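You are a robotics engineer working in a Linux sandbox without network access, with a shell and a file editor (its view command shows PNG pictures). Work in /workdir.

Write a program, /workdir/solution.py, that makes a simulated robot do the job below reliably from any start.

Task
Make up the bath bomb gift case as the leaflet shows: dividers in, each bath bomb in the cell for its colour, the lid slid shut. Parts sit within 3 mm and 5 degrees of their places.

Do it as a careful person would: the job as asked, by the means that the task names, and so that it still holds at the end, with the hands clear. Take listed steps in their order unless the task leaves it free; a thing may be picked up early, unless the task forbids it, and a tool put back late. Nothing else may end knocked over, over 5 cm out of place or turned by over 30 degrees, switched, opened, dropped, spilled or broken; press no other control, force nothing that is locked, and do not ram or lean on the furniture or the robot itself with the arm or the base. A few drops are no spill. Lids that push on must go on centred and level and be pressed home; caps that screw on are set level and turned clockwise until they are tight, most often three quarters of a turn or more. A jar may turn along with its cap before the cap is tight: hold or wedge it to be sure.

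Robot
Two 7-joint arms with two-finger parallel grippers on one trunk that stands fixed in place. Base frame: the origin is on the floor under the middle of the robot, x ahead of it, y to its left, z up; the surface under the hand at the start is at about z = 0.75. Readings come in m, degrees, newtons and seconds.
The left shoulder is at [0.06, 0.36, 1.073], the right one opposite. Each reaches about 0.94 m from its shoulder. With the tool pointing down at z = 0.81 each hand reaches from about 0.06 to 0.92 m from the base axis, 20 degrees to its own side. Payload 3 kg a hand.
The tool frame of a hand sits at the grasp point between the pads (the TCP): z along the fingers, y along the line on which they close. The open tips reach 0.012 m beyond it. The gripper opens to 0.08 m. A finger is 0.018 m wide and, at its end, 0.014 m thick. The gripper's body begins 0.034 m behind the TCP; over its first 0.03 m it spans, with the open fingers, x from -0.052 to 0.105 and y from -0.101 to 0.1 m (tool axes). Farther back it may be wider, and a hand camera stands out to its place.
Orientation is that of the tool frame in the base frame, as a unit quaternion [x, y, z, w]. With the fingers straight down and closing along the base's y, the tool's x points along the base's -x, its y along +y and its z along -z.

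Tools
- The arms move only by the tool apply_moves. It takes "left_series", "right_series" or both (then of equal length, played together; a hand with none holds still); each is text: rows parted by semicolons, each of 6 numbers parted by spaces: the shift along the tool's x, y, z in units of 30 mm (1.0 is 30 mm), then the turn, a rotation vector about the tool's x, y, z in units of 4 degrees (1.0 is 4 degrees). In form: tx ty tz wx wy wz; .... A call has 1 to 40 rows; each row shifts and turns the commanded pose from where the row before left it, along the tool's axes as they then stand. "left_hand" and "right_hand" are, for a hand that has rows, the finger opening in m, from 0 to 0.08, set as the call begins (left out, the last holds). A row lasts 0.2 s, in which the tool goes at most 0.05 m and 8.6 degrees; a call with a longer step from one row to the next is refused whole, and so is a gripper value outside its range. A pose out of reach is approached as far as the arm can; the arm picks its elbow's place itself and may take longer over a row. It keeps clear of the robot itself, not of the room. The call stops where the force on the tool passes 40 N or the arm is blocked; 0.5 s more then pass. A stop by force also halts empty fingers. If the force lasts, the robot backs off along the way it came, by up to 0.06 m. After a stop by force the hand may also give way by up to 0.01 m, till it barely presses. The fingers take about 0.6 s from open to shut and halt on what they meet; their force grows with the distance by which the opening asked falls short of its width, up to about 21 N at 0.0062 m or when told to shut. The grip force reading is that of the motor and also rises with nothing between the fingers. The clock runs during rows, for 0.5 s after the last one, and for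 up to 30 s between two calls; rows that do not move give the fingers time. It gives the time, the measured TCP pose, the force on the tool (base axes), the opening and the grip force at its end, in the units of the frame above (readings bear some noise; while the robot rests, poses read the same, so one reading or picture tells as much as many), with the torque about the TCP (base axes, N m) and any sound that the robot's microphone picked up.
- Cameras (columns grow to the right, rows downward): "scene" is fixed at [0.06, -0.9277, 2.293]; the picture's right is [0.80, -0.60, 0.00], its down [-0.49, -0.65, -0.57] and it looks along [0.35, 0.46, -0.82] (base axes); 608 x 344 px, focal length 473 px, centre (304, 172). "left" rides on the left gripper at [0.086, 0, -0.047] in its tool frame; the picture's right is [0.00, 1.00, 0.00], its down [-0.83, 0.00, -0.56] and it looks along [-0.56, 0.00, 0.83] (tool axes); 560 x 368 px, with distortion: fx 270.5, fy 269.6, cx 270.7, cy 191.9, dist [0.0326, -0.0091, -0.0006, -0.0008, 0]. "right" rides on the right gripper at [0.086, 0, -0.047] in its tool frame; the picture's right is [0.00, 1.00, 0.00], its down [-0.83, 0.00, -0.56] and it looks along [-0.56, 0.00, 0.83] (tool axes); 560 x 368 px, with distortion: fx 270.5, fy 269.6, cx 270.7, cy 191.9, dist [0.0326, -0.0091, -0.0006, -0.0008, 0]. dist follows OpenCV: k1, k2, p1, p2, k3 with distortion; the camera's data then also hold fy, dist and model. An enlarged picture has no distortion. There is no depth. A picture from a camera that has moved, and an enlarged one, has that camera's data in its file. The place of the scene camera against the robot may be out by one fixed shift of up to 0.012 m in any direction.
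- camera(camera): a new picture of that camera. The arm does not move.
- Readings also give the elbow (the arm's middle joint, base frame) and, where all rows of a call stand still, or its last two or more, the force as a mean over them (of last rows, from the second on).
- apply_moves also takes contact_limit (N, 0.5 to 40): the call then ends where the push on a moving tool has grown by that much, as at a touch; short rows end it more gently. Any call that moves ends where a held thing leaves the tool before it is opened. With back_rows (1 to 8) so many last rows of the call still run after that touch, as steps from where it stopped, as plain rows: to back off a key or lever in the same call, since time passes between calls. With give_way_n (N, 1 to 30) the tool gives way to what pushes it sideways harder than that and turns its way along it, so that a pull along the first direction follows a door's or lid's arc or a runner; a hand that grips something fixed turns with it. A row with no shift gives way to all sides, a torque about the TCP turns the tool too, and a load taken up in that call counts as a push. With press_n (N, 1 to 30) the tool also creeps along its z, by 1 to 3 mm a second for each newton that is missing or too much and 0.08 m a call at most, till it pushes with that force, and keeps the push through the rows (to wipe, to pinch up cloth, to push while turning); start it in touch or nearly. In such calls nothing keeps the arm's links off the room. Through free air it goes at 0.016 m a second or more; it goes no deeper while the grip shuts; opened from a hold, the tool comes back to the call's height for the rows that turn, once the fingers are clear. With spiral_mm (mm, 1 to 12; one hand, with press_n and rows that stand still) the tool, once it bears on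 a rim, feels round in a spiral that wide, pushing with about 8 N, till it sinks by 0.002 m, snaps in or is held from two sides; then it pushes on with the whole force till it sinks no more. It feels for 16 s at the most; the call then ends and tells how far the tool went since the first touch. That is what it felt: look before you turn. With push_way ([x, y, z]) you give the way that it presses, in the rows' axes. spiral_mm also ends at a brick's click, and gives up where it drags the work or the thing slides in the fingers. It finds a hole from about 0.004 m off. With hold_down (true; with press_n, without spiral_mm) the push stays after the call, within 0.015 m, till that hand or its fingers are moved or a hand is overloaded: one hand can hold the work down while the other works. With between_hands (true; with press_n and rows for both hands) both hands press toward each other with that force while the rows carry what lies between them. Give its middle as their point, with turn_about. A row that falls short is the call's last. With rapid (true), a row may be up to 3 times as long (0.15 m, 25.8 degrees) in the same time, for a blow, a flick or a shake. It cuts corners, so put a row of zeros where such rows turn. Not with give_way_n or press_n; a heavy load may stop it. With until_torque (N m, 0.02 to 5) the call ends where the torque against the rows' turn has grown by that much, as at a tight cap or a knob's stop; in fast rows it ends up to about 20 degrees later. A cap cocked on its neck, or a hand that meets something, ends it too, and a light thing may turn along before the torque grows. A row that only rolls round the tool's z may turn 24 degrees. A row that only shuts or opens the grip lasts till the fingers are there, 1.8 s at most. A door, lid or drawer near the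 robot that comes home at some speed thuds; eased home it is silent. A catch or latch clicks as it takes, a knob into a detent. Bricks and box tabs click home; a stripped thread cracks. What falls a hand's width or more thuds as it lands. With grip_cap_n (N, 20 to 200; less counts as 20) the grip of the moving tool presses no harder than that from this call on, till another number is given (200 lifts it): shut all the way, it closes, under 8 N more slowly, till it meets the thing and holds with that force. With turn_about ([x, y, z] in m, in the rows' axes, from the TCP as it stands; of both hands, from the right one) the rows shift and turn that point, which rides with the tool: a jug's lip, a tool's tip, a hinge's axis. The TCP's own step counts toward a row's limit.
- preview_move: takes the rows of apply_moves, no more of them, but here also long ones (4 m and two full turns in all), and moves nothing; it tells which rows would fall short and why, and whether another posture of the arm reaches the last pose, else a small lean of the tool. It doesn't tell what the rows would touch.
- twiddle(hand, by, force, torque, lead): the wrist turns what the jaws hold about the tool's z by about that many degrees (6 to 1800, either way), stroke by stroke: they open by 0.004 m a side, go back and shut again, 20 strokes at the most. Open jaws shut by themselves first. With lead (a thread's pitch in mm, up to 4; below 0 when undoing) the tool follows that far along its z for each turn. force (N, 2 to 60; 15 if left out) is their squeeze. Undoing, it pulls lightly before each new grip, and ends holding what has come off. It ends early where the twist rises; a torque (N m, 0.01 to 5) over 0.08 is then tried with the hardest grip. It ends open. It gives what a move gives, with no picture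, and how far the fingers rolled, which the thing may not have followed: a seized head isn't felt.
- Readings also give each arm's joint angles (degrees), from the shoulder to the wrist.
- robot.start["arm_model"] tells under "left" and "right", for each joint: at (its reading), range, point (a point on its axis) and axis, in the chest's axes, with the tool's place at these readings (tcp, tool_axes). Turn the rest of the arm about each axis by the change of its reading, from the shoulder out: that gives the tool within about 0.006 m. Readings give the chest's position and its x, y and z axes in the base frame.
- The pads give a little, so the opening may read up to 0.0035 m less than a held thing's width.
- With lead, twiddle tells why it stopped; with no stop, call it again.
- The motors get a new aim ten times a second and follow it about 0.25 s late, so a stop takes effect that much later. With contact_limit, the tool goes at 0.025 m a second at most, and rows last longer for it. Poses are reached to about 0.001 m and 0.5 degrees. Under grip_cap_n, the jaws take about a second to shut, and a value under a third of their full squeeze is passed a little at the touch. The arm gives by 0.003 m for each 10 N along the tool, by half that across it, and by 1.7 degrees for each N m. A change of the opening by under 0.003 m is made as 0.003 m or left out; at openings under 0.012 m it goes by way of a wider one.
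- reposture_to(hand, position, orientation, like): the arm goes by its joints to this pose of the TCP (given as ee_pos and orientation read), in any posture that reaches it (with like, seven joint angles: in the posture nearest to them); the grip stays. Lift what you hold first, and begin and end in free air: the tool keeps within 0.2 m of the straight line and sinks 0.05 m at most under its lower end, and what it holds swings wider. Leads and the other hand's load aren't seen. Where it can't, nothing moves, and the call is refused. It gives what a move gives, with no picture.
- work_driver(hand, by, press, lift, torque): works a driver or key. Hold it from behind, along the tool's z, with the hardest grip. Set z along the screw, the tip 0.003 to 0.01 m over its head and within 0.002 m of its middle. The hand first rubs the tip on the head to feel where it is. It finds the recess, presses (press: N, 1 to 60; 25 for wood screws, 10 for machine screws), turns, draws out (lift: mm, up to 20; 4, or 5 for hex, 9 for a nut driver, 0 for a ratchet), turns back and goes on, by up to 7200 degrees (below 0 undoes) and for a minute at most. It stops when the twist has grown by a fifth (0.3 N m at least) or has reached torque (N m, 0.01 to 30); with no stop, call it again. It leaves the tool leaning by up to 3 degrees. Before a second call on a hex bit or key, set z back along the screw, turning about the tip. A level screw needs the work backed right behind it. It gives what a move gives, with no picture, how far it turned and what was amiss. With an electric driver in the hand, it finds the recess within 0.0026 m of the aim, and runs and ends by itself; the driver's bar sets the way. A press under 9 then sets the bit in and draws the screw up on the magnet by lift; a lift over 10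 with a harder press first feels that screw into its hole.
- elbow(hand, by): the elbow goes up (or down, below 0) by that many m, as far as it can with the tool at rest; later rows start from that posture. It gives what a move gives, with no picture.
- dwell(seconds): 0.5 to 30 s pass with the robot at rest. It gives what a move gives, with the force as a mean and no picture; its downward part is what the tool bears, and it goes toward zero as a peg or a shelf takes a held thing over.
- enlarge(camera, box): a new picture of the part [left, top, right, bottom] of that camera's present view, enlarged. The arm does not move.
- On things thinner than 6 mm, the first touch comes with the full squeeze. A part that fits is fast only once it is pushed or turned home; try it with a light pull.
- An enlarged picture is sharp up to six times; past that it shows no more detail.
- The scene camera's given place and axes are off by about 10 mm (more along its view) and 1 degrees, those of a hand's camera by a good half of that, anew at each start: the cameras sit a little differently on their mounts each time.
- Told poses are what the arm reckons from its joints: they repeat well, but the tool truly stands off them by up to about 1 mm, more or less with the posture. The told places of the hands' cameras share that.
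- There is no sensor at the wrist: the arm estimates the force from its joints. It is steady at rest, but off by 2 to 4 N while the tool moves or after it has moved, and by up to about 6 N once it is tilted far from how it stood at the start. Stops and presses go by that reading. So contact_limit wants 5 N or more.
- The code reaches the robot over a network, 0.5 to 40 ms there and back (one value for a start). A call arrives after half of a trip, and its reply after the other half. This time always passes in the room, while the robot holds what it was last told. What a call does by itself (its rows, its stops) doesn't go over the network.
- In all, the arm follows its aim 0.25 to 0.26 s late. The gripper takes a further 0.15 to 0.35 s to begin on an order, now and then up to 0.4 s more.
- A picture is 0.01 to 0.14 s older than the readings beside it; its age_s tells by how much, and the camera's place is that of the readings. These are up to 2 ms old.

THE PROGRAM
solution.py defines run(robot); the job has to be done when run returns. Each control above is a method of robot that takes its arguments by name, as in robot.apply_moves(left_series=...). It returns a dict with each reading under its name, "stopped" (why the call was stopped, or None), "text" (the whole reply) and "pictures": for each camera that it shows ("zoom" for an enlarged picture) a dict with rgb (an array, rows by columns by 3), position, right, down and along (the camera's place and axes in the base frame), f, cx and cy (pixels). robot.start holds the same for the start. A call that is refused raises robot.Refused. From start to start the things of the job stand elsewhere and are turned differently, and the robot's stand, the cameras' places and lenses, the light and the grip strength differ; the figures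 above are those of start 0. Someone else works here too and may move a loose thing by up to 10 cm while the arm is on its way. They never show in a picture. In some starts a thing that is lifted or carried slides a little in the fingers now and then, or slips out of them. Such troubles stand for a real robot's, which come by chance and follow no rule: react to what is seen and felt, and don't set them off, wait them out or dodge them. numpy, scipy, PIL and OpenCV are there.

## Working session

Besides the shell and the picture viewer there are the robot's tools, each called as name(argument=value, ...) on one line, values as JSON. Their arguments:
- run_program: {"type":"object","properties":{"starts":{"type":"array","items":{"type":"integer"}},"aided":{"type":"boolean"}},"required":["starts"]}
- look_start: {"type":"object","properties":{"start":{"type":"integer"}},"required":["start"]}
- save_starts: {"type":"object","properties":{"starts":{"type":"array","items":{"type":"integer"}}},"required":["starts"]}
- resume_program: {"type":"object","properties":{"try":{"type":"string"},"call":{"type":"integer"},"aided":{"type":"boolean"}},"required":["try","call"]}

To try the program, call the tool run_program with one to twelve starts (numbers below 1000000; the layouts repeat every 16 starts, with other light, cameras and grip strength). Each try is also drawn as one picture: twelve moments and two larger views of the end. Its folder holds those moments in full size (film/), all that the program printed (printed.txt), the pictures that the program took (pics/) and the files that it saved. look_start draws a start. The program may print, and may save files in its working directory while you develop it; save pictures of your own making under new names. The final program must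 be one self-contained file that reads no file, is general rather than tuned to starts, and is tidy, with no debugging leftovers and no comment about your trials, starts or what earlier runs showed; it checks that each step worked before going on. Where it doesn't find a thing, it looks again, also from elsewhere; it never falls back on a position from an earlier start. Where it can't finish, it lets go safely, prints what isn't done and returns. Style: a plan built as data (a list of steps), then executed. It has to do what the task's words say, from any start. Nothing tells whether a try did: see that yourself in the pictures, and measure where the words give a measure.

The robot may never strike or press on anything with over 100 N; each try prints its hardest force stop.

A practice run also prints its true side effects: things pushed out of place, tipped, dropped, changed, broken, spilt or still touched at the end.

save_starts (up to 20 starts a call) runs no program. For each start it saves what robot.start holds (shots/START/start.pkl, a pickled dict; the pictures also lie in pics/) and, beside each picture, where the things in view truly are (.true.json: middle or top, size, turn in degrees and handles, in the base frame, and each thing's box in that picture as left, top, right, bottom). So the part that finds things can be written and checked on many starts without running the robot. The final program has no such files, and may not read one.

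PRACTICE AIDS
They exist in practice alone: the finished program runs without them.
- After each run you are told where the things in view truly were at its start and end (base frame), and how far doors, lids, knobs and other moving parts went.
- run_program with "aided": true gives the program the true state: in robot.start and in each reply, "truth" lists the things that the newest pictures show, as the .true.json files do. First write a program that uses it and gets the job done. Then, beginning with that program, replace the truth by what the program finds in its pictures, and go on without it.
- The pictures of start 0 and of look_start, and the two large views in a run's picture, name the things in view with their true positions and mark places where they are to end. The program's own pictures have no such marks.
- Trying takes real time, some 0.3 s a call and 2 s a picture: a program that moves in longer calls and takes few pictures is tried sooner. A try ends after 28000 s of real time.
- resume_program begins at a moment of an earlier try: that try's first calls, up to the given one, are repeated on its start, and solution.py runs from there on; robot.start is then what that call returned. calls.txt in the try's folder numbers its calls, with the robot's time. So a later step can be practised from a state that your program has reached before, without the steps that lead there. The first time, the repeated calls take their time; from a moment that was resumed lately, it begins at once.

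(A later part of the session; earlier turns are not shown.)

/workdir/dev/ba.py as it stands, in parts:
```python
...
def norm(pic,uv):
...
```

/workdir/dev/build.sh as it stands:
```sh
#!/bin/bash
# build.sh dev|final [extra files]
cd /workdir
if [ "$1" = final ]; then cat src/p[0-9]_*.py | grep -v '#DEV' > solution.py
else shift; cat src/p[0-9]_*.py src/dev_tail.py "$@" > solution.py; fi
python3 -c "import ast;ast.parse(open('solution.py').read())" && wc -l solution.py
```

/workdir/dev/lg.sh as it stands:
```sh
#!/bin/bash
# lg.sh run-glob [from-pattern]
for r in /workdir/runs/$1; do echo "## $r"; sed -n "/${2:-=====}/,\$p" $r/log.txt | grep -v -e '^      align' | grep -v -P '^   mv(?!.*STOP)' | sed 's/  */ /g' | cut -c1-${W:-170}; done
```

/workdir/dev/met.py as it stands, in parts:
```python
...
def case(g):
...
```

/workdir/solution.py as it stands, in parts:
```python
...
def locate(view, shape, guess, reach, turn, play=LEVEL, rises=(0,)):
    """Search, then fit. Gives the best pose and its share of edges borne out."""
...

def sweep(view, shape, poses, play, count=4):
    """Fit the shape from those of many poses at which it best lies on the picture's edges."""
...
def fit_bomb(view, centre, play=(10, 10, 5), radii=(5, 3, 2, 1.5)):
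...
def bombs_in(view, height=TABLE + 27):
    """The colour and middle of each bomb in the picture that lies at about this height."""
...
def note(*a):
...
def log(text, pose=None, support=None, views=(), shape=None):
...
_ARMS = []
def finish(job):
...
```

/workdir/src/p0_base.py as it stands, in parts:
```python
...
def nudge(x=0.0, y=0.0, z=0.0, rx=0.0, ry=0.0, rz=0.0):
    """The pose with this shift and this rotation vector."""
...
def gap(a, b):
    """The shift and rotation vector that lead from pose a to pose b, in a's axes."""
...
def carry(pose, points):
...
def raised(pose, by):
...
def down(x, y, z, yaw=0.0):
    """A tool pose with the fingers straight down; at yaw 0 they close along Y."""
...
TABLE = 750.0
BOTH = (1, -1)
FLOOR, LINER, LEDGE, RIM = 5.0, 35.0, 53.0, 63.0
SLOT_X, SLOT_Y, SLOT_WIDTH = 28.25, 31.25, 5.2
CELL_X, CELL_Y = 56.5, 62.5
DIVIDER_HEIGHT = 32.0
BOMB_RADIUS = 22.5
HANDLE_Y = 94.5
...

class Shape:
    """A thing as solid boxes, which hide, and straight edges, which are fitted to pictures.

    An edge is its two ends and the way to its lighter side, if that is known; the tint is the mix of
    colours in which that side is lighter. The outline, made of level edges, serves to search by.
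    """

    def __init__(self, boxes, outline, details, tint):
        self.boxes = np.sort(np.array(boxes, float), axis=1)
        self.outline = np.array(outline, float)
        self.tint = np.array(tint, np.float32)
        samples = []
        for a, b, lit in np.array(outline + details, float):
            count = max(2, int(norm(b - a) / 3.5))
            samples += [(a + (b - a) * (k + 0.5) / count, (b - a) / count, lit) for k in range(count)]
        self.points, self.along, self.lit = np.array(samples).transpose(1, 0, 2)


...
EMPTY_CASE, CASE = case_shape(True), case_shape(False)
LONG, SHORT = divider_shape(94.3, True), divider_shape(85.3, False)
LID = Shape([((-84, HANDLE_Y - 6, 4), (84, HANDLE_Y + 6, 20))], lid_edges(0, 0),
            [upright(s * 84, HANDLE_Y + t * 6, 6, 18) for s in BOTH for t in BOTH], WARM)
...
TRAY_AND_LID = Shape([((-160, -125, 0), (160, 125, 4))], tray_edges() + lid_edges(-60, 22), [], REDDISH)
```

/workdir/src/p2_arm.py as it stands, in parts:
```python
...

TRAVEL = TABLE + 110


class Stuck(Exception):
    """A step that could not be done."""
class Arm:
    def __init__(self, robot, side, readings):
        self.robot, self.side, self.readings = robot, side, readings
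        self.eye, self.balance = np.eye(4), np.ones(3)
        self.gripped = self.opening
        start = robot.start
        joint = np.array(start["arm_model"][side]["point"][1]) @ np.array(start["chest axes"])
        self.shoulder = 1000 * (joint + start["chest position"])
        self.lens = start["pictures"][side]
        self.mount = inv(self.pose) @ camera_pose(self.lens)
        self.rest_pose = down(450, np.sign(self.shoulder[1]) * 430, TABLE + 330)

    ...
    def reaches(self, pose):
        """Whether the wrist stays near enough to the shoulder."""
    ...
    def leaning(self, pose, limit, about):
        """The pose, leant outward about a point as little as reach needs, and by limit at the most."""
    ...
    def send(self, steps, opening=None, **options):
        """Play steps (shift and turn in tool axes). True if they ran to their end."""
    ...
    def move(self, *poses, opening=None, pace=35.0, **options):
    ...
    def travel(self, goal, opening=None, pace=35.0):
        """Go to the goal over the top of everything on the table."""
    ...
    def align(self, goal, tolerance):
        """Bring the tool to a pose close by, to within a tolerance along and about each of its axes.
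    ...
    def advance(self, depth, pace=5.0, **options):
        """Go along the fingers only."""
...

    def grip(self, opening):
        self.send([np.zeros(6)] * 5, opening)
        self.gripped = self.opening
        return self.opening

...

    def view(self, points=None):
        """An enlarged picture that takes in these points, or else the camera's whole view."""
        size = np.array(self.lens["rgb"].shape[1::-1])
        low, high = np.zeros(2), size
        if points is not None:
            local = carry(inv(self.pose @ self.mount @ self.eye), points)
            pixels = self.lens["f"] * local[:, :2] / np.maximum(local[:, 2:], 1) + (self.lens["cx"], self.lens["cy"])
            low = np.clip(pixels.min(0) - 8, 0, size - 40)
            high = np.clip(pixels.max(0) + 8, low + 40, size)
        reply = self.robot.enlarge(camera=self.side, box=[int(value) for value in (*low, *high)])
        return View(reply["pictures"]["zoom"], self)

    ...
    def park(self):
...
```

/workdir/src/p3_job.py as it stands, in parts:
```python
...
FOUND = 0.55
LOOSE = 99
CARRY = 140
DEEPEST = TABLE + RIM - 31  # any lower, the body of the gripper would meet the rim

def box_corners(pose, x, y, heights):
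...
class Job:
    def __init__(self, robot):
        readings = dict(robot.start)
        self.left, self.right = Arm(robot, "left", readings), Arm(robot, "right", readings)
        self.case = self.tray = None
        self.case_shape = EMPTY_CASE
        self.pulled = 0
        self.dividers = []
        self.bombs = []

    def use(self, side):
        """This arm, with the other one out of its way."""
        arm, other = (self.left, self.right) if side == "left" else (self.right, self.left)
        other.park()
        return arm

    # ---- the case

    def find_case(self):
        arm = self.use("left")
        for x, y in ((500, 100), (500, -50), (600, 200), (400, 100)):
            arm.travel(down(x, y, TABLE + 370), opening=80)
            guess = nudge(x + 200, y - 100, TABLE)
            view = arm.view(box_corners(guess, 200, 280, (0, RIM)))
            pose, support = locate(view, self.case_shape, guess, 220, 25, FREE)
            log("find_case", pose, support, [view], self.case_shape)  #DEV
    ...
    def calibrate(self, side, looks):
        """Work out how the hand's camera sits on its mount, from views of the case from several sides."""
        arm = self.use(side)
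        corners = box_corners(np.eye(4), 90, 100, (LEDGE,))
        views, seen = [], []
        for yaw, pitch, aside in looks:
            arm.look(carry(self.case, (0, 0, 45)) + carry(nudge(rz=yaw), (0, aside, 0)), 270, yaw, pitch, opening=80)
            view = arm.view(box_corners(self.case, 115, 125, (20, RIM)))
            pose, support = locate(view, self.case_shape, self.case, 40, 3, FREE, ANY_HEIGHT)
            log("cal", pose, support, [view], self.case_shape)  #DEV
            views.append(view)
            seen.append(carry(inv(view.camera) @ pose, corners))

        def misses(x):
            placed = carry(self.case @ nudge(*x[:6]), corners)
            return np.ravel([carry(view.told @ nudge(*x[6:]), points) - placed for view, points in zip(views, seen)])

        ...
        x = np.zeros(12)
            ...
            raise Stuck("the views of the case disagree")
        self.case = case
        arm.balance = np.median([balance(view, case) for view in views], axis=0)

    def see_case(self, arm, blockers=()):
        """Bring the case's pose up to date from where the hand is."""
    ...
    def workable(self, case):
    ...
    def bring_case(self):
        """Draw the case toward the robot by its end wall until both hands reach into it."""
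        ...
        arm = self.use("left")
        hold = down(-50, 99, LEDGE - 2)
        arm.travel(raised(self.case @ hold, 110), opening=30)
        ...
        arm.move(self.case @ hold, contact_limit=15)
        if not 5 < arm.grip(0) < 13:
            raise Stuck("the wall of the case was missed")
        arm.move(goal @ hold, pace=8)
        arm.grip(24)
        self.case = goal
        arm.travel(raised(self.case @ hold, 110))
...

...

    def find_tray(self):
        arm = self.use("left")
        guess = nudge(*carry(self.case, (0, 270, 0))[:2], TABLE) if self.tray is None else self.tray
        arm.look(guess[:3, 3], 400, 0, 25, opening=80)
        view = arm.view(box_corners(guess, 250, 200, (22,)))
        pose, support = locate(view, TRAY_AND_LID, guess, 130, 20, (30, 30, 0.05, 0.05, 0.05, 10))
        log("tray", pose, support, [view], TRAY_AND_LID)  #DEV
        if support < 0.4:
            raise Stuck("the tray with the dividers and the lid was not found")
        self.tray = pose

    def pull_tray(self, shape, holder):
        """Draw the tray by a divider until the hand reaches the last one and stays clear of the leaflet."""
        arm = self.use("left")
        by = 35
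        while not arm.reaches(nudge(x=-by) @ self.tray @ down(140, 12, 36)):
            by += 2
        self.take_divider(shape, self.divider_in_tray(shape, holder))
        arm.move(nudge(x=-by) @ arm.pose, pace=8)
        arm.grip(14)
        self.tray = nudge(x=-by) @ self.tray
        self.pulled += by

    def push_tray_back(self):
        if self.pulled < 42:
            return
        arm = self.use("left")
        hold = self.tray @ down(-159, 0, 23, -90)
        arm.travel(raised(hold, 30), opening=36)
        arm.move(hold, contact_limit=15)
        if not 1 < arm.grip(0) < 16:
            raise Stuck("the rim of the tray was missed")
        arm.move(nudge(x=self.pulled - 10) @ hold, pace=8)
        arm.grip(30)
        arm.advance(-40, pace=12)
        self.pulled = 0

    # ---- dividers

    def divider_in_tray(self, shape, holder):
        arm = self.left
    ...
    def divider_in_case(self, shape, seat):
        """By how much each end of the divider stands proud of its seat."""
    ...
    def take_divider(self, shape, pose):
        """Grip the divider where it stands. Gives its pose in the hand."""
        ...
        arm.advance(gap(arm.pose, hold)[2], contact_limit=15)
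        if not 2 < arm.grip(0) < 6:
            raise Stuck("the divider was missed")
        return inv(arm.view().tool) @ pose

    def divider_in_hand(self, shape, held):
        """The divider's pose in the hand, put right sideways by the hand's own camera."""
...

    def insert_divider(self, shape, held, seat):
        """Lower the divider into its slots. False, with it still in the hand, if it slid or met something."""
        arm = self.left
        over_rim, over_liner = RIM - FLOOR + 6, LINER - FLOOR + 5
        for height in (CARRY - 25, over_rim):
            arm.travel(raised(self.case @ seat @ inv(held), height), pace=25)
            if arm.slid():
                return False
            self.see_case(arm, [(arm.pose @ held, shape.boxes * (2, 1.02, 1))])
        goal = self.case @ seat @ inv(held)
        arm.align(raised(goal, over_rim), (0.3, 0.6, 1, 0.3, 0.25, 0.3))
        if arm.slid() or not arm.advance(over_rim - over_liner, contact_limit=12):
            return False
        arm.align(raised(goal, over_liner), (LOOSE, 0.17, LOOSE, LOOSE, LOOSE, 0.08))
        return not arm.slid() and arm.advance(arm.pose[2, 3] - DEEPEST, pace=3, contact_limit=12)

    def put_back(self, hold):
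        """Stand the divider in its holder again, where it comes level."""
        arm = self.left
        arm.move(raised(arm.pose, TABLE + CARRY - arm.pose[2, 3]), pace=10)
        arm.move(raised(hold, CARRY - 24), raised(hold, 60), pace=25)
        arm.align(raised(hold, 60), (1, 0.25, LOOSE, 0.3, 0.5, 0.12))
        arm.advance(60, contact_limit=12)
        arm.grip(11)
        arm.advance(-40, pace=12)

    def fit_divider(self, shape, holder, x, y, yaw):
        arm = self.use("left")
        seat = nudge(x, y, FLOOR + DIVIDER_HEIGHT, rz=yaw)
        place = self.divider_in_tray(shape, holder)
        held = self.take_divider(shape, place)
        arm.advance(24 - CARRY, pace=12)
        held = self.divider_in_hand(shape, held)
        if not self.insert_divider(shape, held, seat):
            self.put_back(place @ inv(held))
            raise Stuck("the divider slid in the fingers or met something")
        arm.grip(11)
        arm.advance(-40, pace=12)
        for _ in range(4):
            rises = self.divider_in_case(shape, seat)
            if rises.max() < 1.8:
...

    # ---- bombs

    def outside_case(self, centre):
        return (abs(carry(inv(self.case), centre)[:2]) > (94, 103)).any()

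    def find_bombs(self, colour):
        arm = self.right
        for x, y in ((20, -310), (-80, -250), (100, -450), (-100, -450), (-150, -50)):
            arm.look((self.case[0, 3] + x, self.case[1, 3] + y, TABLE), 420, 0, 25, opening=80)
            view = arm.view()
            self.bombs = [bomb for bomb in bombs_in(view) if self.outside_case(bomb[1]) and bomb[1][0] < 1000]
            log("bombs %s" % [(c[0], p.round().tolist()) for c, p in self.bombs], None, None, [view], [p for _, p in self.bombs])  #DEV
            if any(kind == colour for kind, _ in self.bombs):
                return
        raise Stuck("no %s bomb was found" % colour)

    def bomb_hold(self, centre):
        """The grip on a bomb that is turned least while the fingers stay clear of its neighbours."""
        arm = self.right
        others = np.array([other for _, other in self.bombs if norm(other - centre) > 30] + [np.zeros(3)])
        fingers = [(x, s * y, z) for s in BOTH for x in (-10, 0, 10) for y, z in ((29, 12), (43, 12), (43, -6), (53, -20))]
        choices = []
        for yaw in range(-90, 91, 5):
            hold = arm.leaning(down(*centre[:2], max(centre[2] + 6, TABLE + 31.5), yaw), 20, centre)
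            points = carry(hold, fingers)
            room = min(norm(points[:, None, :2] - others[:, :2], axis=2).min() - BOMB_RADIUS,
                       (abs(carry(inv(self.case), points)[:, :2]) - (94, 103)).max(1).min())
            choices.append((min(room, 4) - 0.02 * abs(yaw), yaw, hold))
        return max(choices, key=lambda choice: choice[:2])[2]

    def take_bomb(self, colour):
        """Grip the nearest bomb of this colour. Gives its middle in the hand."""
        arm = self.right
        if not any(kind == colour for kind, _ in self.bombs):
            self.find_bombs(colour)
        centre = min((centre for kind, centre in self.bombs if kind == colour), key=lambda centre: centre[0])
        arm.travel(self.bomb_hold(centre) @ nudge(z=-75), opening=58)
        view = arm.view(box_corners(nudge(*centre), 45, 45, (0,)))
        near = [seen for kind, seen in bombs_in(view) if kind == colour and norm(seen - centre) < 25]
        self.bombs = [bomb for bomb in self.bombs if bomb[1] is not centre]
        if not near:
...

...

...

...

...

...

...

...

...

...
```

View /workdir/v/a.png

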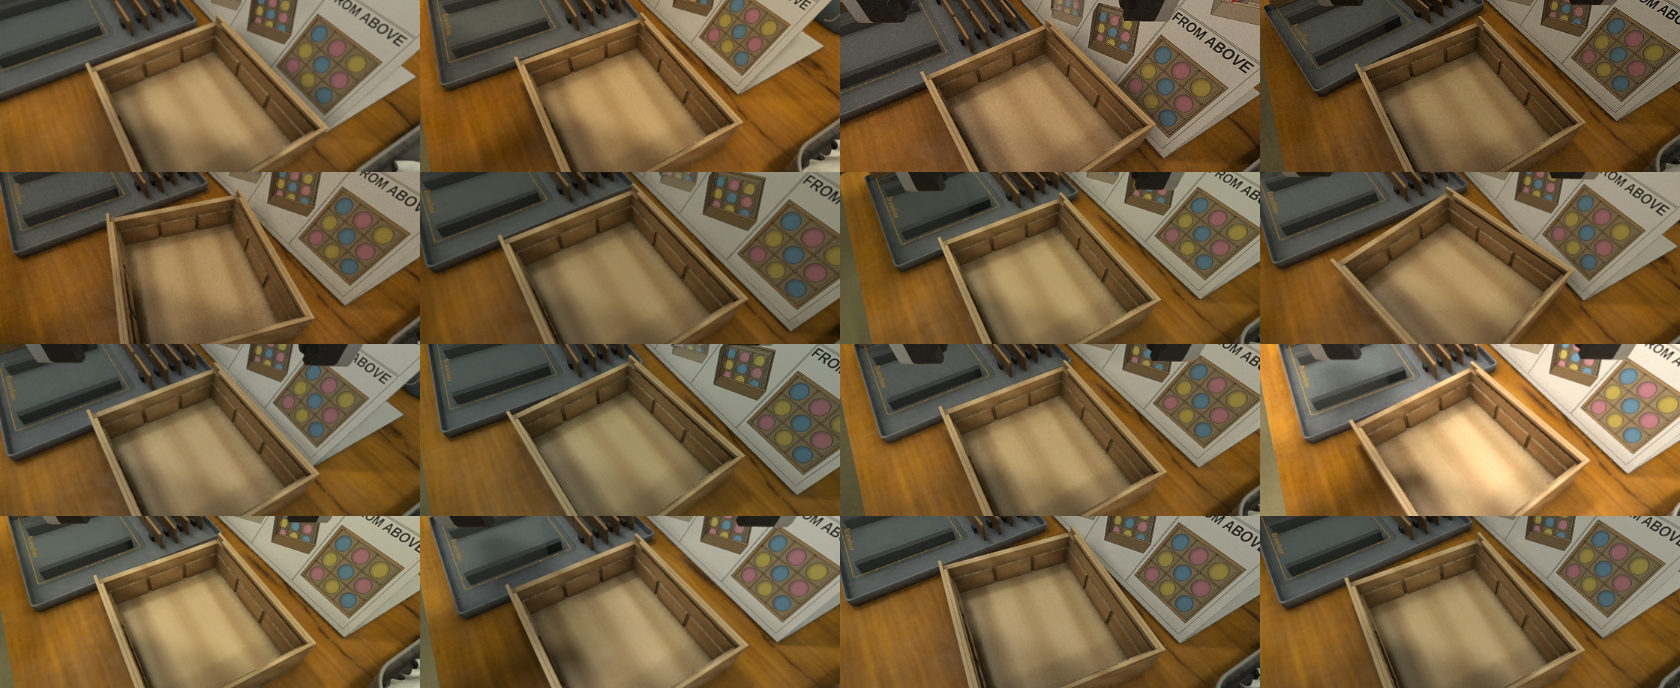

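```bash
cd /workdir && cp -r src dev/src_v1 && python3 - <<'E'
p='src/p3_job.py'; s=open(p).read()

# ---------- head
s=s.replace('''        self.case = self.tray = None
        self.case_shape = EMPTY_CASE
        self.pulled = 0
        self.dividers = []
        self.bombs = []
''','''        self.case = self.tray = self.tray_home = self.lid = None
        self.case_shape = EMPTY_CASE
        self.tray_known = False
        self.dividers = []
        self.bombs = []
        self.missed_holds = []
''')
s=s.replace('''    # ---- the case
''','''    def let_go(self):
        for arm in (self.left, self.right):
            arm.put_back()

    def look_again(self):
        """Forget where the loose things were, and find the case anew."""
        self.tray_known, self.bombs = False, []
        self.find_case()
        if self.left.calibrated and not self.workable(self.case):
            self.bring_case()

    # ---- the case
''')
s=s.replace("        self.case = case\n        arm.balance","        self.case, arm.calibrated = case, True\n        arm.balance")
s=s.replace("hold = down(-50, 99, LEDGE - 2)","hold = down(-SLOT_X, 99, LEDGE - 1)")
s=s.replace('''        if not 5 < arm.grip(0) < 13:
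            raise Stuck("the wall of the case was missed")
''','''        arm.take("the wall of the case", 5, 13)
''').replace("        arm.grip(24)\n        self.case = goal","        arm.release()\n        self.case = goal")

# ---------- tray
a=s.index("    def find_tray"); b=s.index("    # ---- dividers")
s=s[:a]+'''    def find_tray(self):
        arm = self.use("left")
        middle = carry(self.case, (0, 270, 0)) if self.tray is None else self.tray[:3, 3]
        for x, y in ((0, 0), (-70, 60), (70, 0)):
            guess = nudge(middle[0] + x, middle[1] + y, TABLE)
            arm.look(guess[:3, 3], 400, 0, 25, opening=80)
            view = arm.view(box_corners(guess, 250, 200, (22,)))
            pose, support = locate(view, TRAY_AND_LID, guess, 130, 20, (30, 30, 0.05, 0.05, 0.05, 10))
            log("tray", pose, support, [view], TRAY_AND_LID)  #DEV
            if support > 0.4:
                self.tray, self.tray_known = pose, True
                self.tray_home = pose if self.tray_home is None else self.tray_home
                return
        raise Stuck("the tray with the dividers and the lid was not found")

    def pull_tray(self, shape, holder):
        """Draw the tray by a divider until the hand reaches the last one and stays clear of the leaflet."""
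        arm = self.use("left")
        if not self.tray_known:
            self.find_tray()
        by = max(0, self.tray[0, 3] - self.tray_home[0, 3] + 35)
        while not arm.reaches(nudge(x=-by) @ self.tray @ down(140, 12, 36)):
            by += 2
        if by > 6:
            self.take_divider(shape, self.divider_in_tray(shape, holder))
            arm.move(nudge(x=-by) @ arm.pose, pace=8)
            arm.release()
            self.tray = nudge(x=-by) @ self.tray

    def push_tray_back(self):
        by = self.tray_home[0, 3] - self.tray[0, 3]
        if by < 42:
            return
        arm = self.use("left")
        hold = self.tray @ down(-159, 0, 23, -90)
        arm.travel(raised(hold, 30), opening=36)
        arm.move(hold, contact_limit=15)
        arm.take("the rim of the tray", 1, 16)
        arm.move(nudge(x=by - 10) @ hold, pace=8)
        arm.release()
        self.tray = nudge(x=by - 10) @ self.tray

'''+s[b:]

# ---------- dividers
s=s.replace('''        if not 2 < arm.grip(0) < 6:
            raise Stuck("the divider was missed")
''','''        arm.take("the divider", 2, 6)
''')
a=s.index("    def insert_divider"); b=s.index("    # ---- bombs")
s=s[:a]+'''    def insert_divider(self, shape, held, seat):
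        """Lower the divider into its slots, as far as the gripper can go, and let it sink from there."""
        arm = self.left
        over_rim, over_liner = RIM - FLOOR + 6, LINER - FLOOR + 5
        for height in (CARRY - 25, over_rim):
            arm.travel(raised(self.case @ seat @ inv(held), height), pace=25)
            arm.check_load()
            self.see_case(arm, [(arm.pose @ held, shape.boxes * (2, 1.02, 1))])
        goal = self.case @ seat @ inv(held)
        for tolerance, start, end in (((0.3, 0.6, 1, 0.3, 0.25, 0.3), over_rim, goal[2, 3] + over_liner),
                                      ((LOOSE, 0.17, LOOSE, LOOSE, LOOSE, 0.08), over_liner, DEEPEST)):
            arm.align(raised(goal, start), tolerance)
            arm.check_load()
            if not arm.advance(arm.pose[2, 3] - end, pace=3, contact_limit=12):
                raise Stuck("the divider met something on its way down")
        arm.release()

    def seat_divider(self, shape, seat):
        """See that the divider is down in its slots, and press on it with shut fingers while it is not."""
        arm = self.left
        for _ in range(4):
            rises = self.divider_in_case(shape, seat)
            if rises.max() < 1.8:
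                self.dividers.append((shape, seat))
                self.case_shape = CASE
                return
            top = self.case @ seat @ down(0, np.clip(4 * (rises[0] - rises[1]), -15, 15), 12, -90)
            arm.travel(raised(top, rises.max() + 5))
            arm.advance(rises.max() + 7, pace=3, contact_limit=12)
        raise Stuck("the divider does not go down into its slots")

    def fit_divider(self, shape, holder, x, y, yaw):
        arm = self.use("left")
        seat = nudge(x, y, FLOOR + DIVIDER_HEIGHT, rz=yaw)
        self.pull_tray(shape, holder)
        held = self.take_divider(shape, self.divider_in_tray(shape, holder))
        arm.lift(CARRY)
        self.insert_divider(shape, self.divider_in_hand(shape, held), seat)
        self.seat_divider(shape, seat)

'''+s[b:]

# ---------- bombs and lid
a=s.index("    # ---- bombs")
s=s[:a]+'''    # ---- bombs

    def over_case(self, centre):
        return (abs(carry(inv(self.case), centre)[:2]) < (94, 103)).all()

    def cell_of(self, centre):
        x, y, z = carry(inv(self.case), centre)
        if self.over_case(centre) and z < LINER + 5:
            return round(x / CELL_X), round(y / CELL_Y)
        return None

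    def see_cells(self):
        """Bring the list of bombs up to date for those in the case."""
        arm = self.use("right")
        arm.look(carry(self.case, (0, 0, LINER)), 240, 0, 10, opening=80)
        view = self.see_case(arm)
        seen = [bomb for bomb in bombs_in(view) if self.over_case(bomb[1])]
        log("cells %s" % [(c[0], self.cell_of(p)) for c, p in seen], None, None, [view], [p for _, p in seen])  #DEV
        self.bombs = seen + [bomb for bomb in self.bombs if not self.over_case(bomb[1])]

    def spare_bombs(self, colour):
        """Bombs of this colour that are not in a cell of theirs: those seen before, then those of new looks."""
        for look in (None, ("right", 20, -310), ("right", -120, -100), ("right", 60, -520), ("left", 0, 250),
                     ("right", 130, -150), ("right", -150, -600), ("left", -120, 450)):
            if look:
                arm = self.use(look[0])
                arm.look((self.case[0, 3] + look[1], self.case[1, 3] + look[2], TABLE), 420, 0, 25, opening=80)
                view = arm.view()
                seen = [bomb for bomb in bombs_in(view) if not self.over_case(bomb[1]) and bomb[1][0] < 1000]
                log("bombs %s" % [(c[0], p.round().tolist()) for c, p in seen], None, None, [view], [p for _, p in seen])  #DEV
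                self.bombs = seen + [bomb for bomb in self.bombs if self.over_case(bomb[1])]
            spare = [centre for kind, centre in self.bombs if kind == colour and self.cell_of(centre) not in CELLS[colour]]
            yield from sorted(spare, key=lambda centre: norm(centre - self.case[:3, 3]))

    def bomb_hold(self, arm, centre):
        """The pose and the opening for a grip that is low and little turned, with the hand clear of the rest."""
        if self.cell_of(centre):
            x, y, _ = carry(inv(self.case), centre)
            return self.case @ down(x, np.clip(y, -58.5, 58.5), FLOOR + DIVIDER_HEIGHT + 13.5), 43
        others = np.array([other for _, other in self.bombs if norm(other - centre) > 30] + [np.zeros(3)])
        hand = [(x, s * y, z) for s in BOTH for x in (-10, 0, 10) for y, z in ((29, 12), (43, 12), (43, -6), (53, -20))]
        hand += [(x, y, -34) for x in range(-30, 106, 15) for y in range(-100, 101, 20) if x < 35 or abs(y) < 35]
        choices = []
        for yaw in range(-90, 91, 5):
            for above in (2, 10, 18):
                hold = arm.leaning(down(*centre[:2], max(centre[2] + above, TABLE + 32), yaw), 25, centre)
                points = carry(hold, hand)
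                room = min(norm(points[:, None] - others, axis=2).min() - BOMB_RADIUS,
                           (abs(carry(inv(self.case), points)) - (94, 103, RIM)).max(1).min())
                missed = sum(norm(gap(hold, other)) < 25 for other in self.missed_holds)
                choices.append((min(room, 4) - 0.02 * abs(yaw) - 0.3 * above - 5 * missed, hold))
        return max(choices, key=lambda choice: choice[0])[1], 58

    def take_bomb(self, colour, centres):
        """Grip the first of these bombs that a close look bears out. Gives the arm and the bomb's middle in its hand."""
        for centre in centres:
            far = self.right.leaning(down(*centre), 20, centre)
            arm = self.use("right" if self.right.reaches(far) else "left")
            hold, opening = self.bomb_hold(arm, centre)
            arm.travel(hold @ nudge(z=-80), opening)
            view = arm.view(box_corners(nudge(*centre), 45, 45, (0,)))
            near = [seen for kind, seen in bombs_in(view, centre[2]) if kind == colour and norm(seen - centre) < 25]
            self.bombs = [bomb for bomb in self.bombs if norm(bomb[1] - centre) > 20]
            if not near:
                log("bomb missing", None, None, [view], [centre])  #DEV
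                continue
            centre, support = fit_bomb(view, near[0], radii=(2, 1.5, 1))
            log("bomb", nudge(*centre), support, [view], [centre])  #DEV
            hold, opening = self.bomb_hold(arm, centre)
            self.missed_holds.append(hold)
            arm.move(hold @ nudge(z=-38), opening=opening)
            if not arm.advance(gap(arm.pose, hold)[2], contact_limit=15):
                raise Stuck("the hand met something on its way to the bomb")
            arm.take("the bomb", 30, 48)
            self.missed_holds.pop()
            return arm, carry(inv(arm.pose), centre) * (1, 0, 1)
        raise Stuck("no %s bomb was found" % colour)

    def bomb_in_cell(self, view, cell):
        """Where the bomb lies in this cell, and how far from the cell's middle."""
        middle = carry(self.case, (cell[0] * CELL_X, cell[1] * CELL_Y, FLOOR + BOMB_RADIUS))
        centre, support = fit_bomb(view, middle, (10, 10, 0.1))
        log("in cell %s" % carry(inv(self.case), centre + self.case[:3, 3] - middle).round(1), nudge(*centre), support, [view], [centre])  #DEV
        return centre, norm(centre - middle)

    def set_bomb(self, arm, held, colour, cell):
        """Let the bomb go over the middle of the cell, as low as the walls allow. Gives a view of the result."""
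        x, y = cell[0] * CELL_X, cell[1] * CELL_Y
        lowest = {0: LINER + 4.5, 1: LEDGE + 2, -1: RIM + 2}[cell[1]]

        def over_cell(tips):
            pose = self.case @ down(x, y, tips + 12) @ nudge(-held[0], -held[1])
            pose = arm.leaning(pose, 12, carry(pose, held))
            return raised(pose, TABLE + tips - box_corners(pose, 9, 40, (12,))[:, 2].min())

        arm.travel(over_cell(100), pace=25)
        self.see_case(arm, [(arm.pose @ nudge(*held), np.array([[[-23] * 3, [23] * 3]]))])
        view = arm.view(box_corners(arm.pose @ nudge(*held), 30, 30, (0,)))
        centre, support = fit_bomb(view, carry(view.tool, held), (3, 3, 3))
        log("in hand %s %s" % (held.round(1), carry(inv(view.tool), centre).round(1)), nudge(*centre), support, [view], [centre])  #DEV
        if support > FOUND:
            held = carry(inv(view.tool), centre)
        if arm.opening > 25:
            above = over_cell(lowest) @ nudge(z=-14)
            arm.move(above, pace=15)
            arm.align(above, (0.6, 0.6, 1.5, 2, 2, 2))
            arm.advance(gap(arm.pose, over_cell(lowest))[2], contact_limit=12)
            note("release", carry(inv(self.case) @ arm.pose, held).round(1) - (x, y, 0))  #DEV
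        arm.release(8, 100 - lowest)
        view = self.see_case(arm)
        seen = [centre for kind, centre in bombs_in(view) if kind == colour and self.cell_of(centre) == cell]
        if not seen:
            log("not in cell", None, None, [view], [])  #DEV
            raise Stuck("the bomb is not in its cell")
        return view

    def place_bomb(self, colour, cell):
        if not self.bombs:
            self.see_cells()
        if any(kind == colour and self.cell_of(centre) == cell for kind, centre in self.bombs):
            self.right.look(carry(self.case, (cell[0] * CELL_X, cell[1] * CELL_Y, LINER)), 200, 0, 15, opening=80)
            view = self.see_case(self.right)
        else:
            view = self.set_bomb(*self.take_bomb(colour, self.spare_bombs(colour)), colour, cell)
        centre, off = self.bomb_in_cell(view, cell)
        for _ in range(2):
            if off > 2.4:
                view = self.set_bomb(*self.take_bomb(colour, [centre]), colour, cell)
                centre, off = self.bomb_in_cell(view, cell)
        self.bombs.append((colour, centre))

    def check_cells(self):
        self.see_cells()
        for colour, cells in CELLS.items():
            for cell in cells:
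                if not any(kind == colour and self.cell_of(centre) == cell for kind, centre in self.bombs):
                    self.place_bomb(colour, cell)

    # ---- the lid

    def find_lid(self):
        arm = self.use("left")
        guess = self.tray @ nudge(-60, 0, 22)
        arm.look(guess[:3, 3], 260, 0, 25, opening=80)
        view = arm.view(box_corners(guess, 110, 120, (0, 20)))
        pose, support = locate(view, LID, guess, 20, 4)
        log("lid", pose, support, [view], LID)  #DEV
        if support < FOUND:
            raise Stuck("the lid is not on its tray")
        return pose

    def take_lid(self, pose):
        """Grip the lid by its handle. Gives its pose in the hand."""
        arm = self.left
        hold = pose @ down(0, HANDLE_Y, 17.5)
        arm.travel(hold @ nudge(z=-25), opening=28)
        arm.move(hold, contact_limit=12)
        arm.take("the handle of the lid", 8, 15)
        return inv(arm.pose) @ pose

    def lid_in_hand(self, held):
        """The lid's pose in the left hand, as the right camera sees it before the case's open end."""
        self.left.check_load()
        self.see_case(self.right)
        guess = self.left.pose @ held
        view = self.right.view(box_corners(guess, 95, 105, (-10, 10)))
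        about = nudge(0, HANDLE_Y, 12)
        poses = [guess @ about @ nudge(x, 0, z, rx=sag) @ inv(about)
                 for x in range(-3, 4) for z in range(-8, 3) for sag in np.arange(-1, 5, 0.5)]
        pose, support = sweep(view, LID, poses, (3, 3, 3, 2, 1, 1))
        log("lid held %s" % gap(guess, pose).round(2), pose, support, [view], LID)  #DEV
        if support < FOUND:
            raise Stuck("the lid is not seen in the hand")
        return inv(self.left.pose) @ pose

    def lid_at(self, out, rise=0.0):
        """The lid's pose when it is slid out this far."""
        return self.case @ nudge(0, out + 1.5, LEDGE + rise)

    def lay_lid(self, held):
        """Lay the lid's front edge on the ledge at the open end. Gives the lid's pose in the hand."""
        arm = self.left
        arm.lift(100)
        arm.move(self.lid_at(195.5, 30) @ inv(held), pace=15)
        self.right.look(carry(self.case, (0, 110, LEDGE)), 280, 45, 30, opening=80)
        held = self.lid_in_hand(held)
        arm.move(self.lid_at(195.5, 13) @ inv(held), pace=8)
        held = self.lid_in_hand(held)
        arm.align(self.lid_at(195.5, 13) @ inv(held), (0.5, 0.7, 1, 0.3, 0.3, 0.15))
        arm.advance(gap(arm.pose, self.lid_at(195.5, -0.3) @ inv(held))[2], pace=3, contact_limit=12)
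        return self.lid_in_hand(held)

    def shut_lid(self):
        arm = self.left
        held = self.lay_lid(self.take_lid(self.find_lid()))
        self.right.park()
        for out in (170, 100, -2):
            arm.move(self.lid_at(out, 0.2) @ inv(held), contact_limit=15)
        arm.release(12)
        arm.look(carry(self.case, (0, 0, LEDGE)), 260, 0, 25, opening=80)
        view = self.see_case(arm)
        pose, support = locate(view, LID, self.lid_at(0), 20, 1)
        log("lid shut %s" % gap(self.lid_at(0), pose).round(2), pose, support, [view], LID)  #DEV
        if support < FOUND or gap(self.lid_at(0), pose)[1] > 1.8:
            raise Stuck("the lid is not shut")
'''
open(p,'w').write(s)

p='src/p0_base.py'; s=open(p).read()
s=s.replace('''

class Shape:''','''CELLS = {"pink": ((1, 0), (-1, 1), (0, -1)),  # as the leaflet shows them, in steps along X and Y from the middle
         "blue": ((0, 0), (1, 1), (-1, -1)),
         "yellow": ((0, 1), (-1, 0), (1, -1))}


class Shape:''',1)
open(p,'w').write(s)

p='src/p2_arm.py'; s=open(p).read()
a=s.index("    def grip(self"); b=s.index("    def view(self")
s=s[:a]+'''    def take(self, what, least, most):
        """Shut the fingers on something that is between least and most wide."""
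        self.send([np.zeros(6)] * 5, 0)
        self.gripped, self.taken_at = self.opening, self.pose
        if not least < self.opening < most:
            self.release()
            raise Stuck(what + " was missed")

    def lift(self, height):
        if not self.advance(self.pose[2, 3] - TABLE - height, pace=12):
            raise Stuck("the load did not come up")

    def check_load(self):
        """The pads sink in further once less of the load lies between them."""
        if abs(self.opening - self.gripped) > 0.15:
            raise Stuck("the load slid in the fingers")

    def release(self, wider=7.5, back=40):
        self.send([np.zeros(6)] * 4, min(self.gripped + wider, 80))
        self.taken_at = None
        self.advance(-back, pace=15)

    def put_back(self):
        """Set down what the hand holds where it was taken, and let go."""
        if self.taken_at is None:
            return
        if self.opening > 1.5 and norm(gap(self.pose, self.taken_at)[:3]) > 5:
            above = self.taken_at @ nudge(z=-60)
            self.move(raised(self.pose, TABLE + CARRY - self.pose[2, 3]), pace=10)
            self.move(raised(above, TABLE + CARRY - above[2, 3]), above, pace=25)
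            self.align(above, (1, 0.25, LOOSE, 0.3, 0.5, 0.12))
            self.advance(gap(self.pose, self.taken_at)[2], contact_limit=12)
        self.release()

'''+s[b:]
s=s.replace("        self.gripped = self.opening\n        start","        self.calibrated, self.gripped, self.taken_at = False, None, None\n        start")
s=s.replace("TRAVEL = TABLE + 110\n","TRAVEL = TABLE + 110\nCARRY = 140\nLOOSE = 99\n")
open(p,'w').write(s)
p='src/p3_job.py'; s=open(p).read()
s=s.replace("LOOSE = 99\nCARRY = 140\n","")
open(p,'w').write(s)

open('src/p4_plan.py','w').write('''

# ---------------------------------------------------------------- the plan

TRIES = 5
PLAN = [
    ("find the case", Job.find_case, ()),
    ("calibrate the left camera", Job.calibrate, ("left", ((25, 48, 0), (0, 35, 90), (-30, 15, 0), (-75, 35, -70)))),
    ("bring the case within reach", Job.bring_case, ()),
    ("calibrate the right camera", Job.calibrate, ("right", ((-15, 48, 0), (0, 35, -90), (30, 15, 0), (65, 35, 60)))),
    ("find the tray", Job.find_tray, ()),
    ("fit the far long divider", Job.fit_divider, (LONG, 56, SLOT_X, 0, 0)),
    ("fit the near long divider", Job.fit_divider, (LONG, 84, -SLOT_X, 0, 0)),
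    ("fit the right short divider", Job.fit_divider, (SHORT, 112, 0, -SLOT_Y, 90)),
    ("fit the left short divider", Job.fit_divider, (SHORT, 140, 0, SLOT_Y, 90)),
    *[("put a %s bomb in cell %s" % (colour, cell), Job.place_bomb, (colour, cell))
      for colour, cells in CELLS.items() for cell in cells],
    ("check all the cells", Job.check_cells, ()),
    ("slide the lid shut", Job.shut_lid, ()),
    ("push the tray back", Job.push_tray_back, ()),
]


def carry_out(job, name, step, arguments):
    """Do one step; after a mishap let go, look again and have another try. True if it got done."""
    for attempt in range(TRIES):
        note("=====", name)  #DEV
        try:
            if attempt:
                job.look_again()
            step(job, *arguments)
            return True
        except (Stuck, job.left.robot.Refused) as why:
            print("%s: %s" % (name, why))
            note("STUCK", why)  #DEV
            job.let_go()
    return False


def run(robot):
    job = Job(robot)
    _ARMS.extend((job.left, job.right))  #DEV
    for number, step in enumerate(PLAN):
        if not carry_out(job, *step):
            print("Not done:", "; ".join(name for name, _, _ in PLAN[number:]))
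            break
    job.left.park()
    job.right.park()
    finish(job)  #DEV
''')
E
dev/build.sh dev; python3 -m pyflakes solution.py 2>&1 | head; grep -n 'arm.grip\|\.grip(' solution.py
```

```text
1157 solution.py
python3.13: No module named pyflakes
```

run_program(starts=[26,27], aided=true)

```text
start 26: the program ran to its end; ended at 477 s after 355 calls; force stops 0; side effects: none; picture: runs/020_start26/film.png
truly, at the start (base frame, m): wooden gift case middle [0.802, -0.096, 0.781], turned -92.0 degrees; long divider middle [0.869, 0.165, 0.77], turned -90.0 degrees; short divider middle [0.925, 0.165, 0.77], turned -90.0 degrees; long divider middle [0.841, 0.165, 0.77], turned -90.0 degrees; short divider middle [0.897, 0.165, 0.77], turned -90.0 degrees; pink bath bomb middle [0.648, -0.281, 0.78], turned -89.0 degrees; pink bath bomb middle [0.649, -0.347, 0.78], turned -89.0 degrees; yellow bath bomb middle [0.651, -0.413, 0.78], turned -89.0 degrees; blue bath bomb middle [0.714, -0.28, 0.78], turned -89.0 degrees; yellow bath bomb middle [0.715, -0.346, 0.78], turned -89.0 degrees; pink bath bomb middle [0.725, -0.493, 0.772], turned -154.0 degrees; blue bath bomb middle [0.78, -0.278, 0.78], turned -89.0 degrees; blue bath bomb middle [0.781, -0.344, 0.78], turned -89.0 degrees; yellow bath bomb middle [0.849, -0.512, 0.772], turned 169.0 degrees; sliding lid middle [0.725, 0.168, 0.782], turned -90.0 degrees; grey kit tray middle [0.785, 0.165, 0.761], turned -90.0 degrees
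truly, at the end (base frame, m): wooden gift case middle [0.675, -0.098, 0.781], turned -90.0 degrees; long divider middle [0.646, -0.098, 0.771], turned -90.0 degrees; short divider middle [0.675, -0.066, 0.771], turned 0.0 degrees; long divider middle [0.704, -0.097, 0.771], turned -90.0 degrees; short divider middle [0.675, -0.129, 0.771], turned 0.0 degrees; pink bath bomb middle [0.731, -0.097, 0.777], turned -58.0 degrees; pink bath bomb middle [0.618, -0.035, 0.777], turned -58.0 degrees; yellow bath bomb middle [0.619, -0.098, 0.777], turned -89.0 degrees; blue bath bomb middle [0.678, -0.097, 0.777], turned -64.0 degrees; yellow bath bomb middle [0.675, -0.034, 0.777], turned -89.0 degrees; pink bath bomb middle [0.675, -0.16, 0.777], turned -154.0 degrees; blue bath bomb middle [0.732, -0.035, 0.777], turned -63.0 degrees; blue bath bomb middle [0.618, -0.16, 0.777], turned -88.0 degrees; yellow bath bomb middle [0.732, -0.159, 0.777], turned 169.0 degrees; sliding lid middle [0.674, -0.096, 0.813], turned -90.0 degrees; white kit tray middle [0.715, -0.347, 0.759], turned -89.0 degrees
put a blue bomb in cell (0, 0): the bomb was missed

start 27: the program ran to its end; ended at 585 s after 418 calls; force stops 0; side effects: none; picture: runs/020_start27/film.png
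truly, at the start (base frame, m): wooden gift case middle [0.596, 0.107, 0.781], turned -84.0 degrees; long divider middle [0.669, 0.365, 0.77], turned -90.0 degrees; short divider middle [0.725, 0.365, 0.77], turned -90.0 degrees; long divider middle [0.641, 0.365, 0.77], turned -90.0 degrees; short divider middle [0.697, 0.365, 0.77], turned -90.0 degrees; pink bath bomb middle [0.479, -0.084, 0.78], turned -90.0 degrees; pink bath bomb middle [0.479, -0.15, 0.78], turned -90.0 degrees; yellow bath bomb middle [0.479, -0.216, 0.78], turned -90.0 degrees; blue bath bomb middle [0.545, -0.084, 0.78], turned -90.0 degrees; yellow bath bomb middle [0.545, -0.15, 0.78], turned -90.0 degrees; pink bath bomb middle [0.545, -0.216, 0.78], turned -90.0 degrees; blue bath bomb middle [0.611, -0.084, 0.78], turned -90.0 degrees; blue bath bomb middle [0.611, -0.15, 0.78], turned -90.0 degrees; yellow bath bomb middle [0.639, -0.302, 0.772], turned 48.0 degrees; sliding lid middle [0.525, 0.367, 0.782], turned -90.0 degrees; grey kit tray middle [0.585, 0.365, 0.761], turned -90.0 degrees
truly, at the end (base frame, m): wooden gift case middle [0.596, 0.107, 0.781], turned -84.0 degrees; long divider middle [0.568, 0.104, 0.771], turned -84.0 degrees; short divider middle [0.593, 0.138, 0.771], turned 6.0 degrees; long divider middle [0.624, 0.11, 0.771], turned -84.0 degrees; short divider middle [0.599, 0.076, 0.771], turned 6.0 degrees; pink bath bomb middle [0.653, 0.113, 0.777], turned -54.0 degrees; pink bath bomb middle [0.533, 0.163, 0.777], turned -48.0 degrees; yellow bath bomb middle [0.54, 0.1, 0.777], turned -83.0 degrees; blue bath bomb middle [0.649, 0.175, 0.777], turned -53.0 degrees; yellow bath bomb middle [0.589, 0.169, 0.777], turned -83.0 degrees; pink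 bath bomb middle [0.606, 0.045, 0.777], turned -54.0 degrees; blue bath bomb middle [0.596, 0.108, 0.777], turned -58.0 degrees; blue bath bomb middle [0.547, 0.039, 0.777], turned -84.0 degrees; yellow bath bomb middle [0.659, 0.051, 0.777], turned 55.0 degrees; sliding lid middle [0.596, 0.109, 0.813], turned -84.0 degrees; grey kit tray middle [0.55, 0.365, 0.761], turned -90.0 degrees
fit the near long divider: the load slid in the fingers
put a blue bomb in cell (1, 1): the bomb was missed
put a blue bomb in cell (1, 1): the bomb was missed
put a blue bomb in cell (1, 1): the bomb was missed
put a blue bomb in cell (1, 1): the bomb was missed
```

```bash
cd /workdir; W=150 dev/lg.sh '020_*26' 'pink bomb in cell (1, 0)' | grep -v -e see_case -e '^bombs' -e END -e TRUTH | head -70;  sed -n '/blue bomb in cell (0, 0)/,/STUCK/p' runs/020_start26/log.txt | tail -14| cut -c1-150
```

```text
## /workdir/runs/020_start26
===== put a pink bomb in cell (1, 0)
cells [] #039
bomb [ 647.5 -281.89 781.03] yaw -0.00 sup 0.99 #041
in hand [0.4 0. 2.6] [ 0.3 -0.1 3.1] [731.66 -96.49 857.88] yaw -0.00 sup 0.98 #043
release [-0.4 0.1 48.8]
in cell [ 0.4 -0.2 0. ] [731.57 -95.48 777.96] yaw -0.00 sup 0.79 #045
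===== put a pink bomb in cell (-1, 1)
bomb [ 649.05 -347.88 781.13] yaw -0.00 sup 1.00 #046
in hand [-0.1 -0. 1.6] [-0.4 -0.1 2.3] [618.18 -33.25 858.98] yaw -0.00 sup 0.98 #048
release [-0.3 -0.1 64.4]
in cell [ 0.2 -0.6 0. ] [618.2 -33.68 777.64] yaw -0.00 sup 0.86 #050
===== put a pink bomb in cell (0, -1)
bomb [ 724.13 -493.66 774.07] yaw -0.00 sup 0.99 #051
in hand [ 0.2 -0. 7.7] [-0.1 -0.1 8.2] [ 676.96 -157.73 854.66] yaw -0.00 sup 0.98 #053
release [ 0.2 0.2 69.5]
in cell [0.5 0.1 0. ] [ 675.9 -157.68 777.46] yaw -0.00 sup 0.84 #055
===== put a blue bomb in cell (0, 0)
bomb [ 713.51 -280.37 780.68] yaw -0.00 sup 0.99 #056
in hand [-0.5 0. 1. ] [-0.5 -0.1 1.3] [675.68 -95.85 861.17] yaw -0.00 sup 0.99 #058
release [ 0.4 -0.3 50.2]
in cell [ 3.3 -0.3 0. ] [678.19 -95.65 777.47] yaw -0.00 sup 0.88 #060
bomb [676.94 -95.72 778.78] yaw -0.00 sup 0.99 #061
STUCK the bomb was missed
===== put a blue bomb in cell (0, 0)
find_case [674.99 -94.34 750.93] yaw 0.31 sup 0.95 #062
cells [('p', (0, -1)), ('p', (-1, 1)), ('p', (1, 0)), ('b', (0, 0))] #064
in cell [ 0.4 -0.9 -0. ] [675.15 -96.44 777.79] yaw -0.00 sup 0.34 #066
===== put a blue bomb in cell (1, 1)
bomb [ 779.32 -278.98 780.96] yaw -0.00 sup 0.99 #068
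in hand [-0.2 0. 1.5] [-0.3 -0.1 2.2] [731.88 -32.13 859.62] yaw -0.00 sup 0.99 #070
release [ 0.4 -0.4 64.4]
in cell [ 0.9 -0.7 0. ] [732.21 -33.39 777.72] yaw -0.00 sup 0.81 #072
===== put a blue bomb in cell (-1, -1)
bomb [ 780.62 -345.96 780.81] yaw -0.00 sup 0.94 #073
in hand [0.5 0. 1.4] [ 0.4 -0.1 1.9] [ 618.45 -158.22 859.95] yaw -0.00 sup 0.99 #075
release [-0.4 -0.5 75.3]
in cell [ 0.3 -0.8 0. ] [ 618.65 -158.88 777.74] yaw -0.00 sup 0.94 #077
===== put a yellow bomb in cell (0, 1)
bomb [ 714.45 -347.99 780.84] yaw -0.00 sup 0.99 #078
in hand [-0. 0. 2.2] [-0.4 -0.1 2.5] [674.05 -32.21 859.8 ] yaw -0.00 sup 0.99 #080
release [ 0.4 0.5 64.6]
in cell [1.1 0.1 0. ] [675.57 -32.91 777.87] yaw -0.00 sup 0.85 #082
===== put a yellow bomb in cell (-1, 0)
bomb [ 649.95 -415.55 781.02] yaw -0.00 sup 0.99 #083
in hand [-0.1 -0. 2.9] [-0.3 -0.1 3.4] [618.71 -95.37 857.03] yaw -0.00 sup 0.98 #085
release [ 0.4 -0.4 48. ]
in cell [ 1.3 -0.9 0. ] [619.59 -96.68 777.51] yaw -0.00 sup 0.84 #087
===== put a yellow bomb in cell (1, -1)
bomb [ 848.71 -512.73 773.14] yaw -0.00 sup 0.99 #088
in hand [-0.5 -0. 9.2] [-0.7 -0.1 9.3] [ 730.85 -158.82 854.37] yaw -0.00 sup 0.99 #090
release [ 0.2 -0.1 68.3]
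in cell [ 0.7 -0. 0. ] [ 732.17 -157.72 777.59] yaw -0.00 sup 0.85 #092
===== check all the cells
cells [('p', (0, -1)), ('p', (-1, 1)), ('p', (1, 0)), ('b', (-1, -1)), ('b', (0, 0)), ('b', (1, 1)), ('y', (0, 1)), ('y', (-1, 0)), ('y', (1, -1))] #0
===== slide the lid shut
lid [629.46 166.94 771.78] yaw 0.35 sup 0.93 #095
lid held [ 0.44 0.15 -0.28 0.06 -0.01 -0.02] [674.14 101.33 832.41] yaw -0.02 sup 0.87 #097
lid held [-0.05 0.3 -0.25 -0.19 0.06 0.03] [674.19 101.53 815.06] yaw 0.01 sup 0.85 #099
lid held [ 0.01 1.16 -0.33 0.01 -0.2 0. ] [674.5 102.99 802.53] yaw 0.01 sup 0.76 #101
lid shut [ 0.09 -0.33 -0.26 0.01 0.05 0.03] [674.88 -96.56 802.76] yaw 0.28 sup 0.96 #103
===== push the tray back
end
END long divider [29.  1. 21.] -90.0 0
END short divider [  0. -31.  21.] 0.0 0
END pink bath bomb [56.  1. 27.] -58.0 2
END pink bath bomb [-57.  63.  27.] -58.0 2
END yellow bath bomb [-56.   0.  27.] -89.0 2
END blue bath bomb [ 3.  1. 27.] -64.0 18
END yellow bath bomb [ 0. 64. 27.] -89.0 1
END pink bath bomb [  0. -62.  27.] -154.0 1
END blue bath bomb [57. 63. 27.] -63.0 1
END blue bath bomb [-57. -62.  27.] -88.0 2
END yellow bath bomb [ 57. -61.  27.] 169.0 4
END sliding lid [-1.  2. 63.] -90.0 0
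END white kit tray [  40. -249.    9.] -89.0 0
end
```

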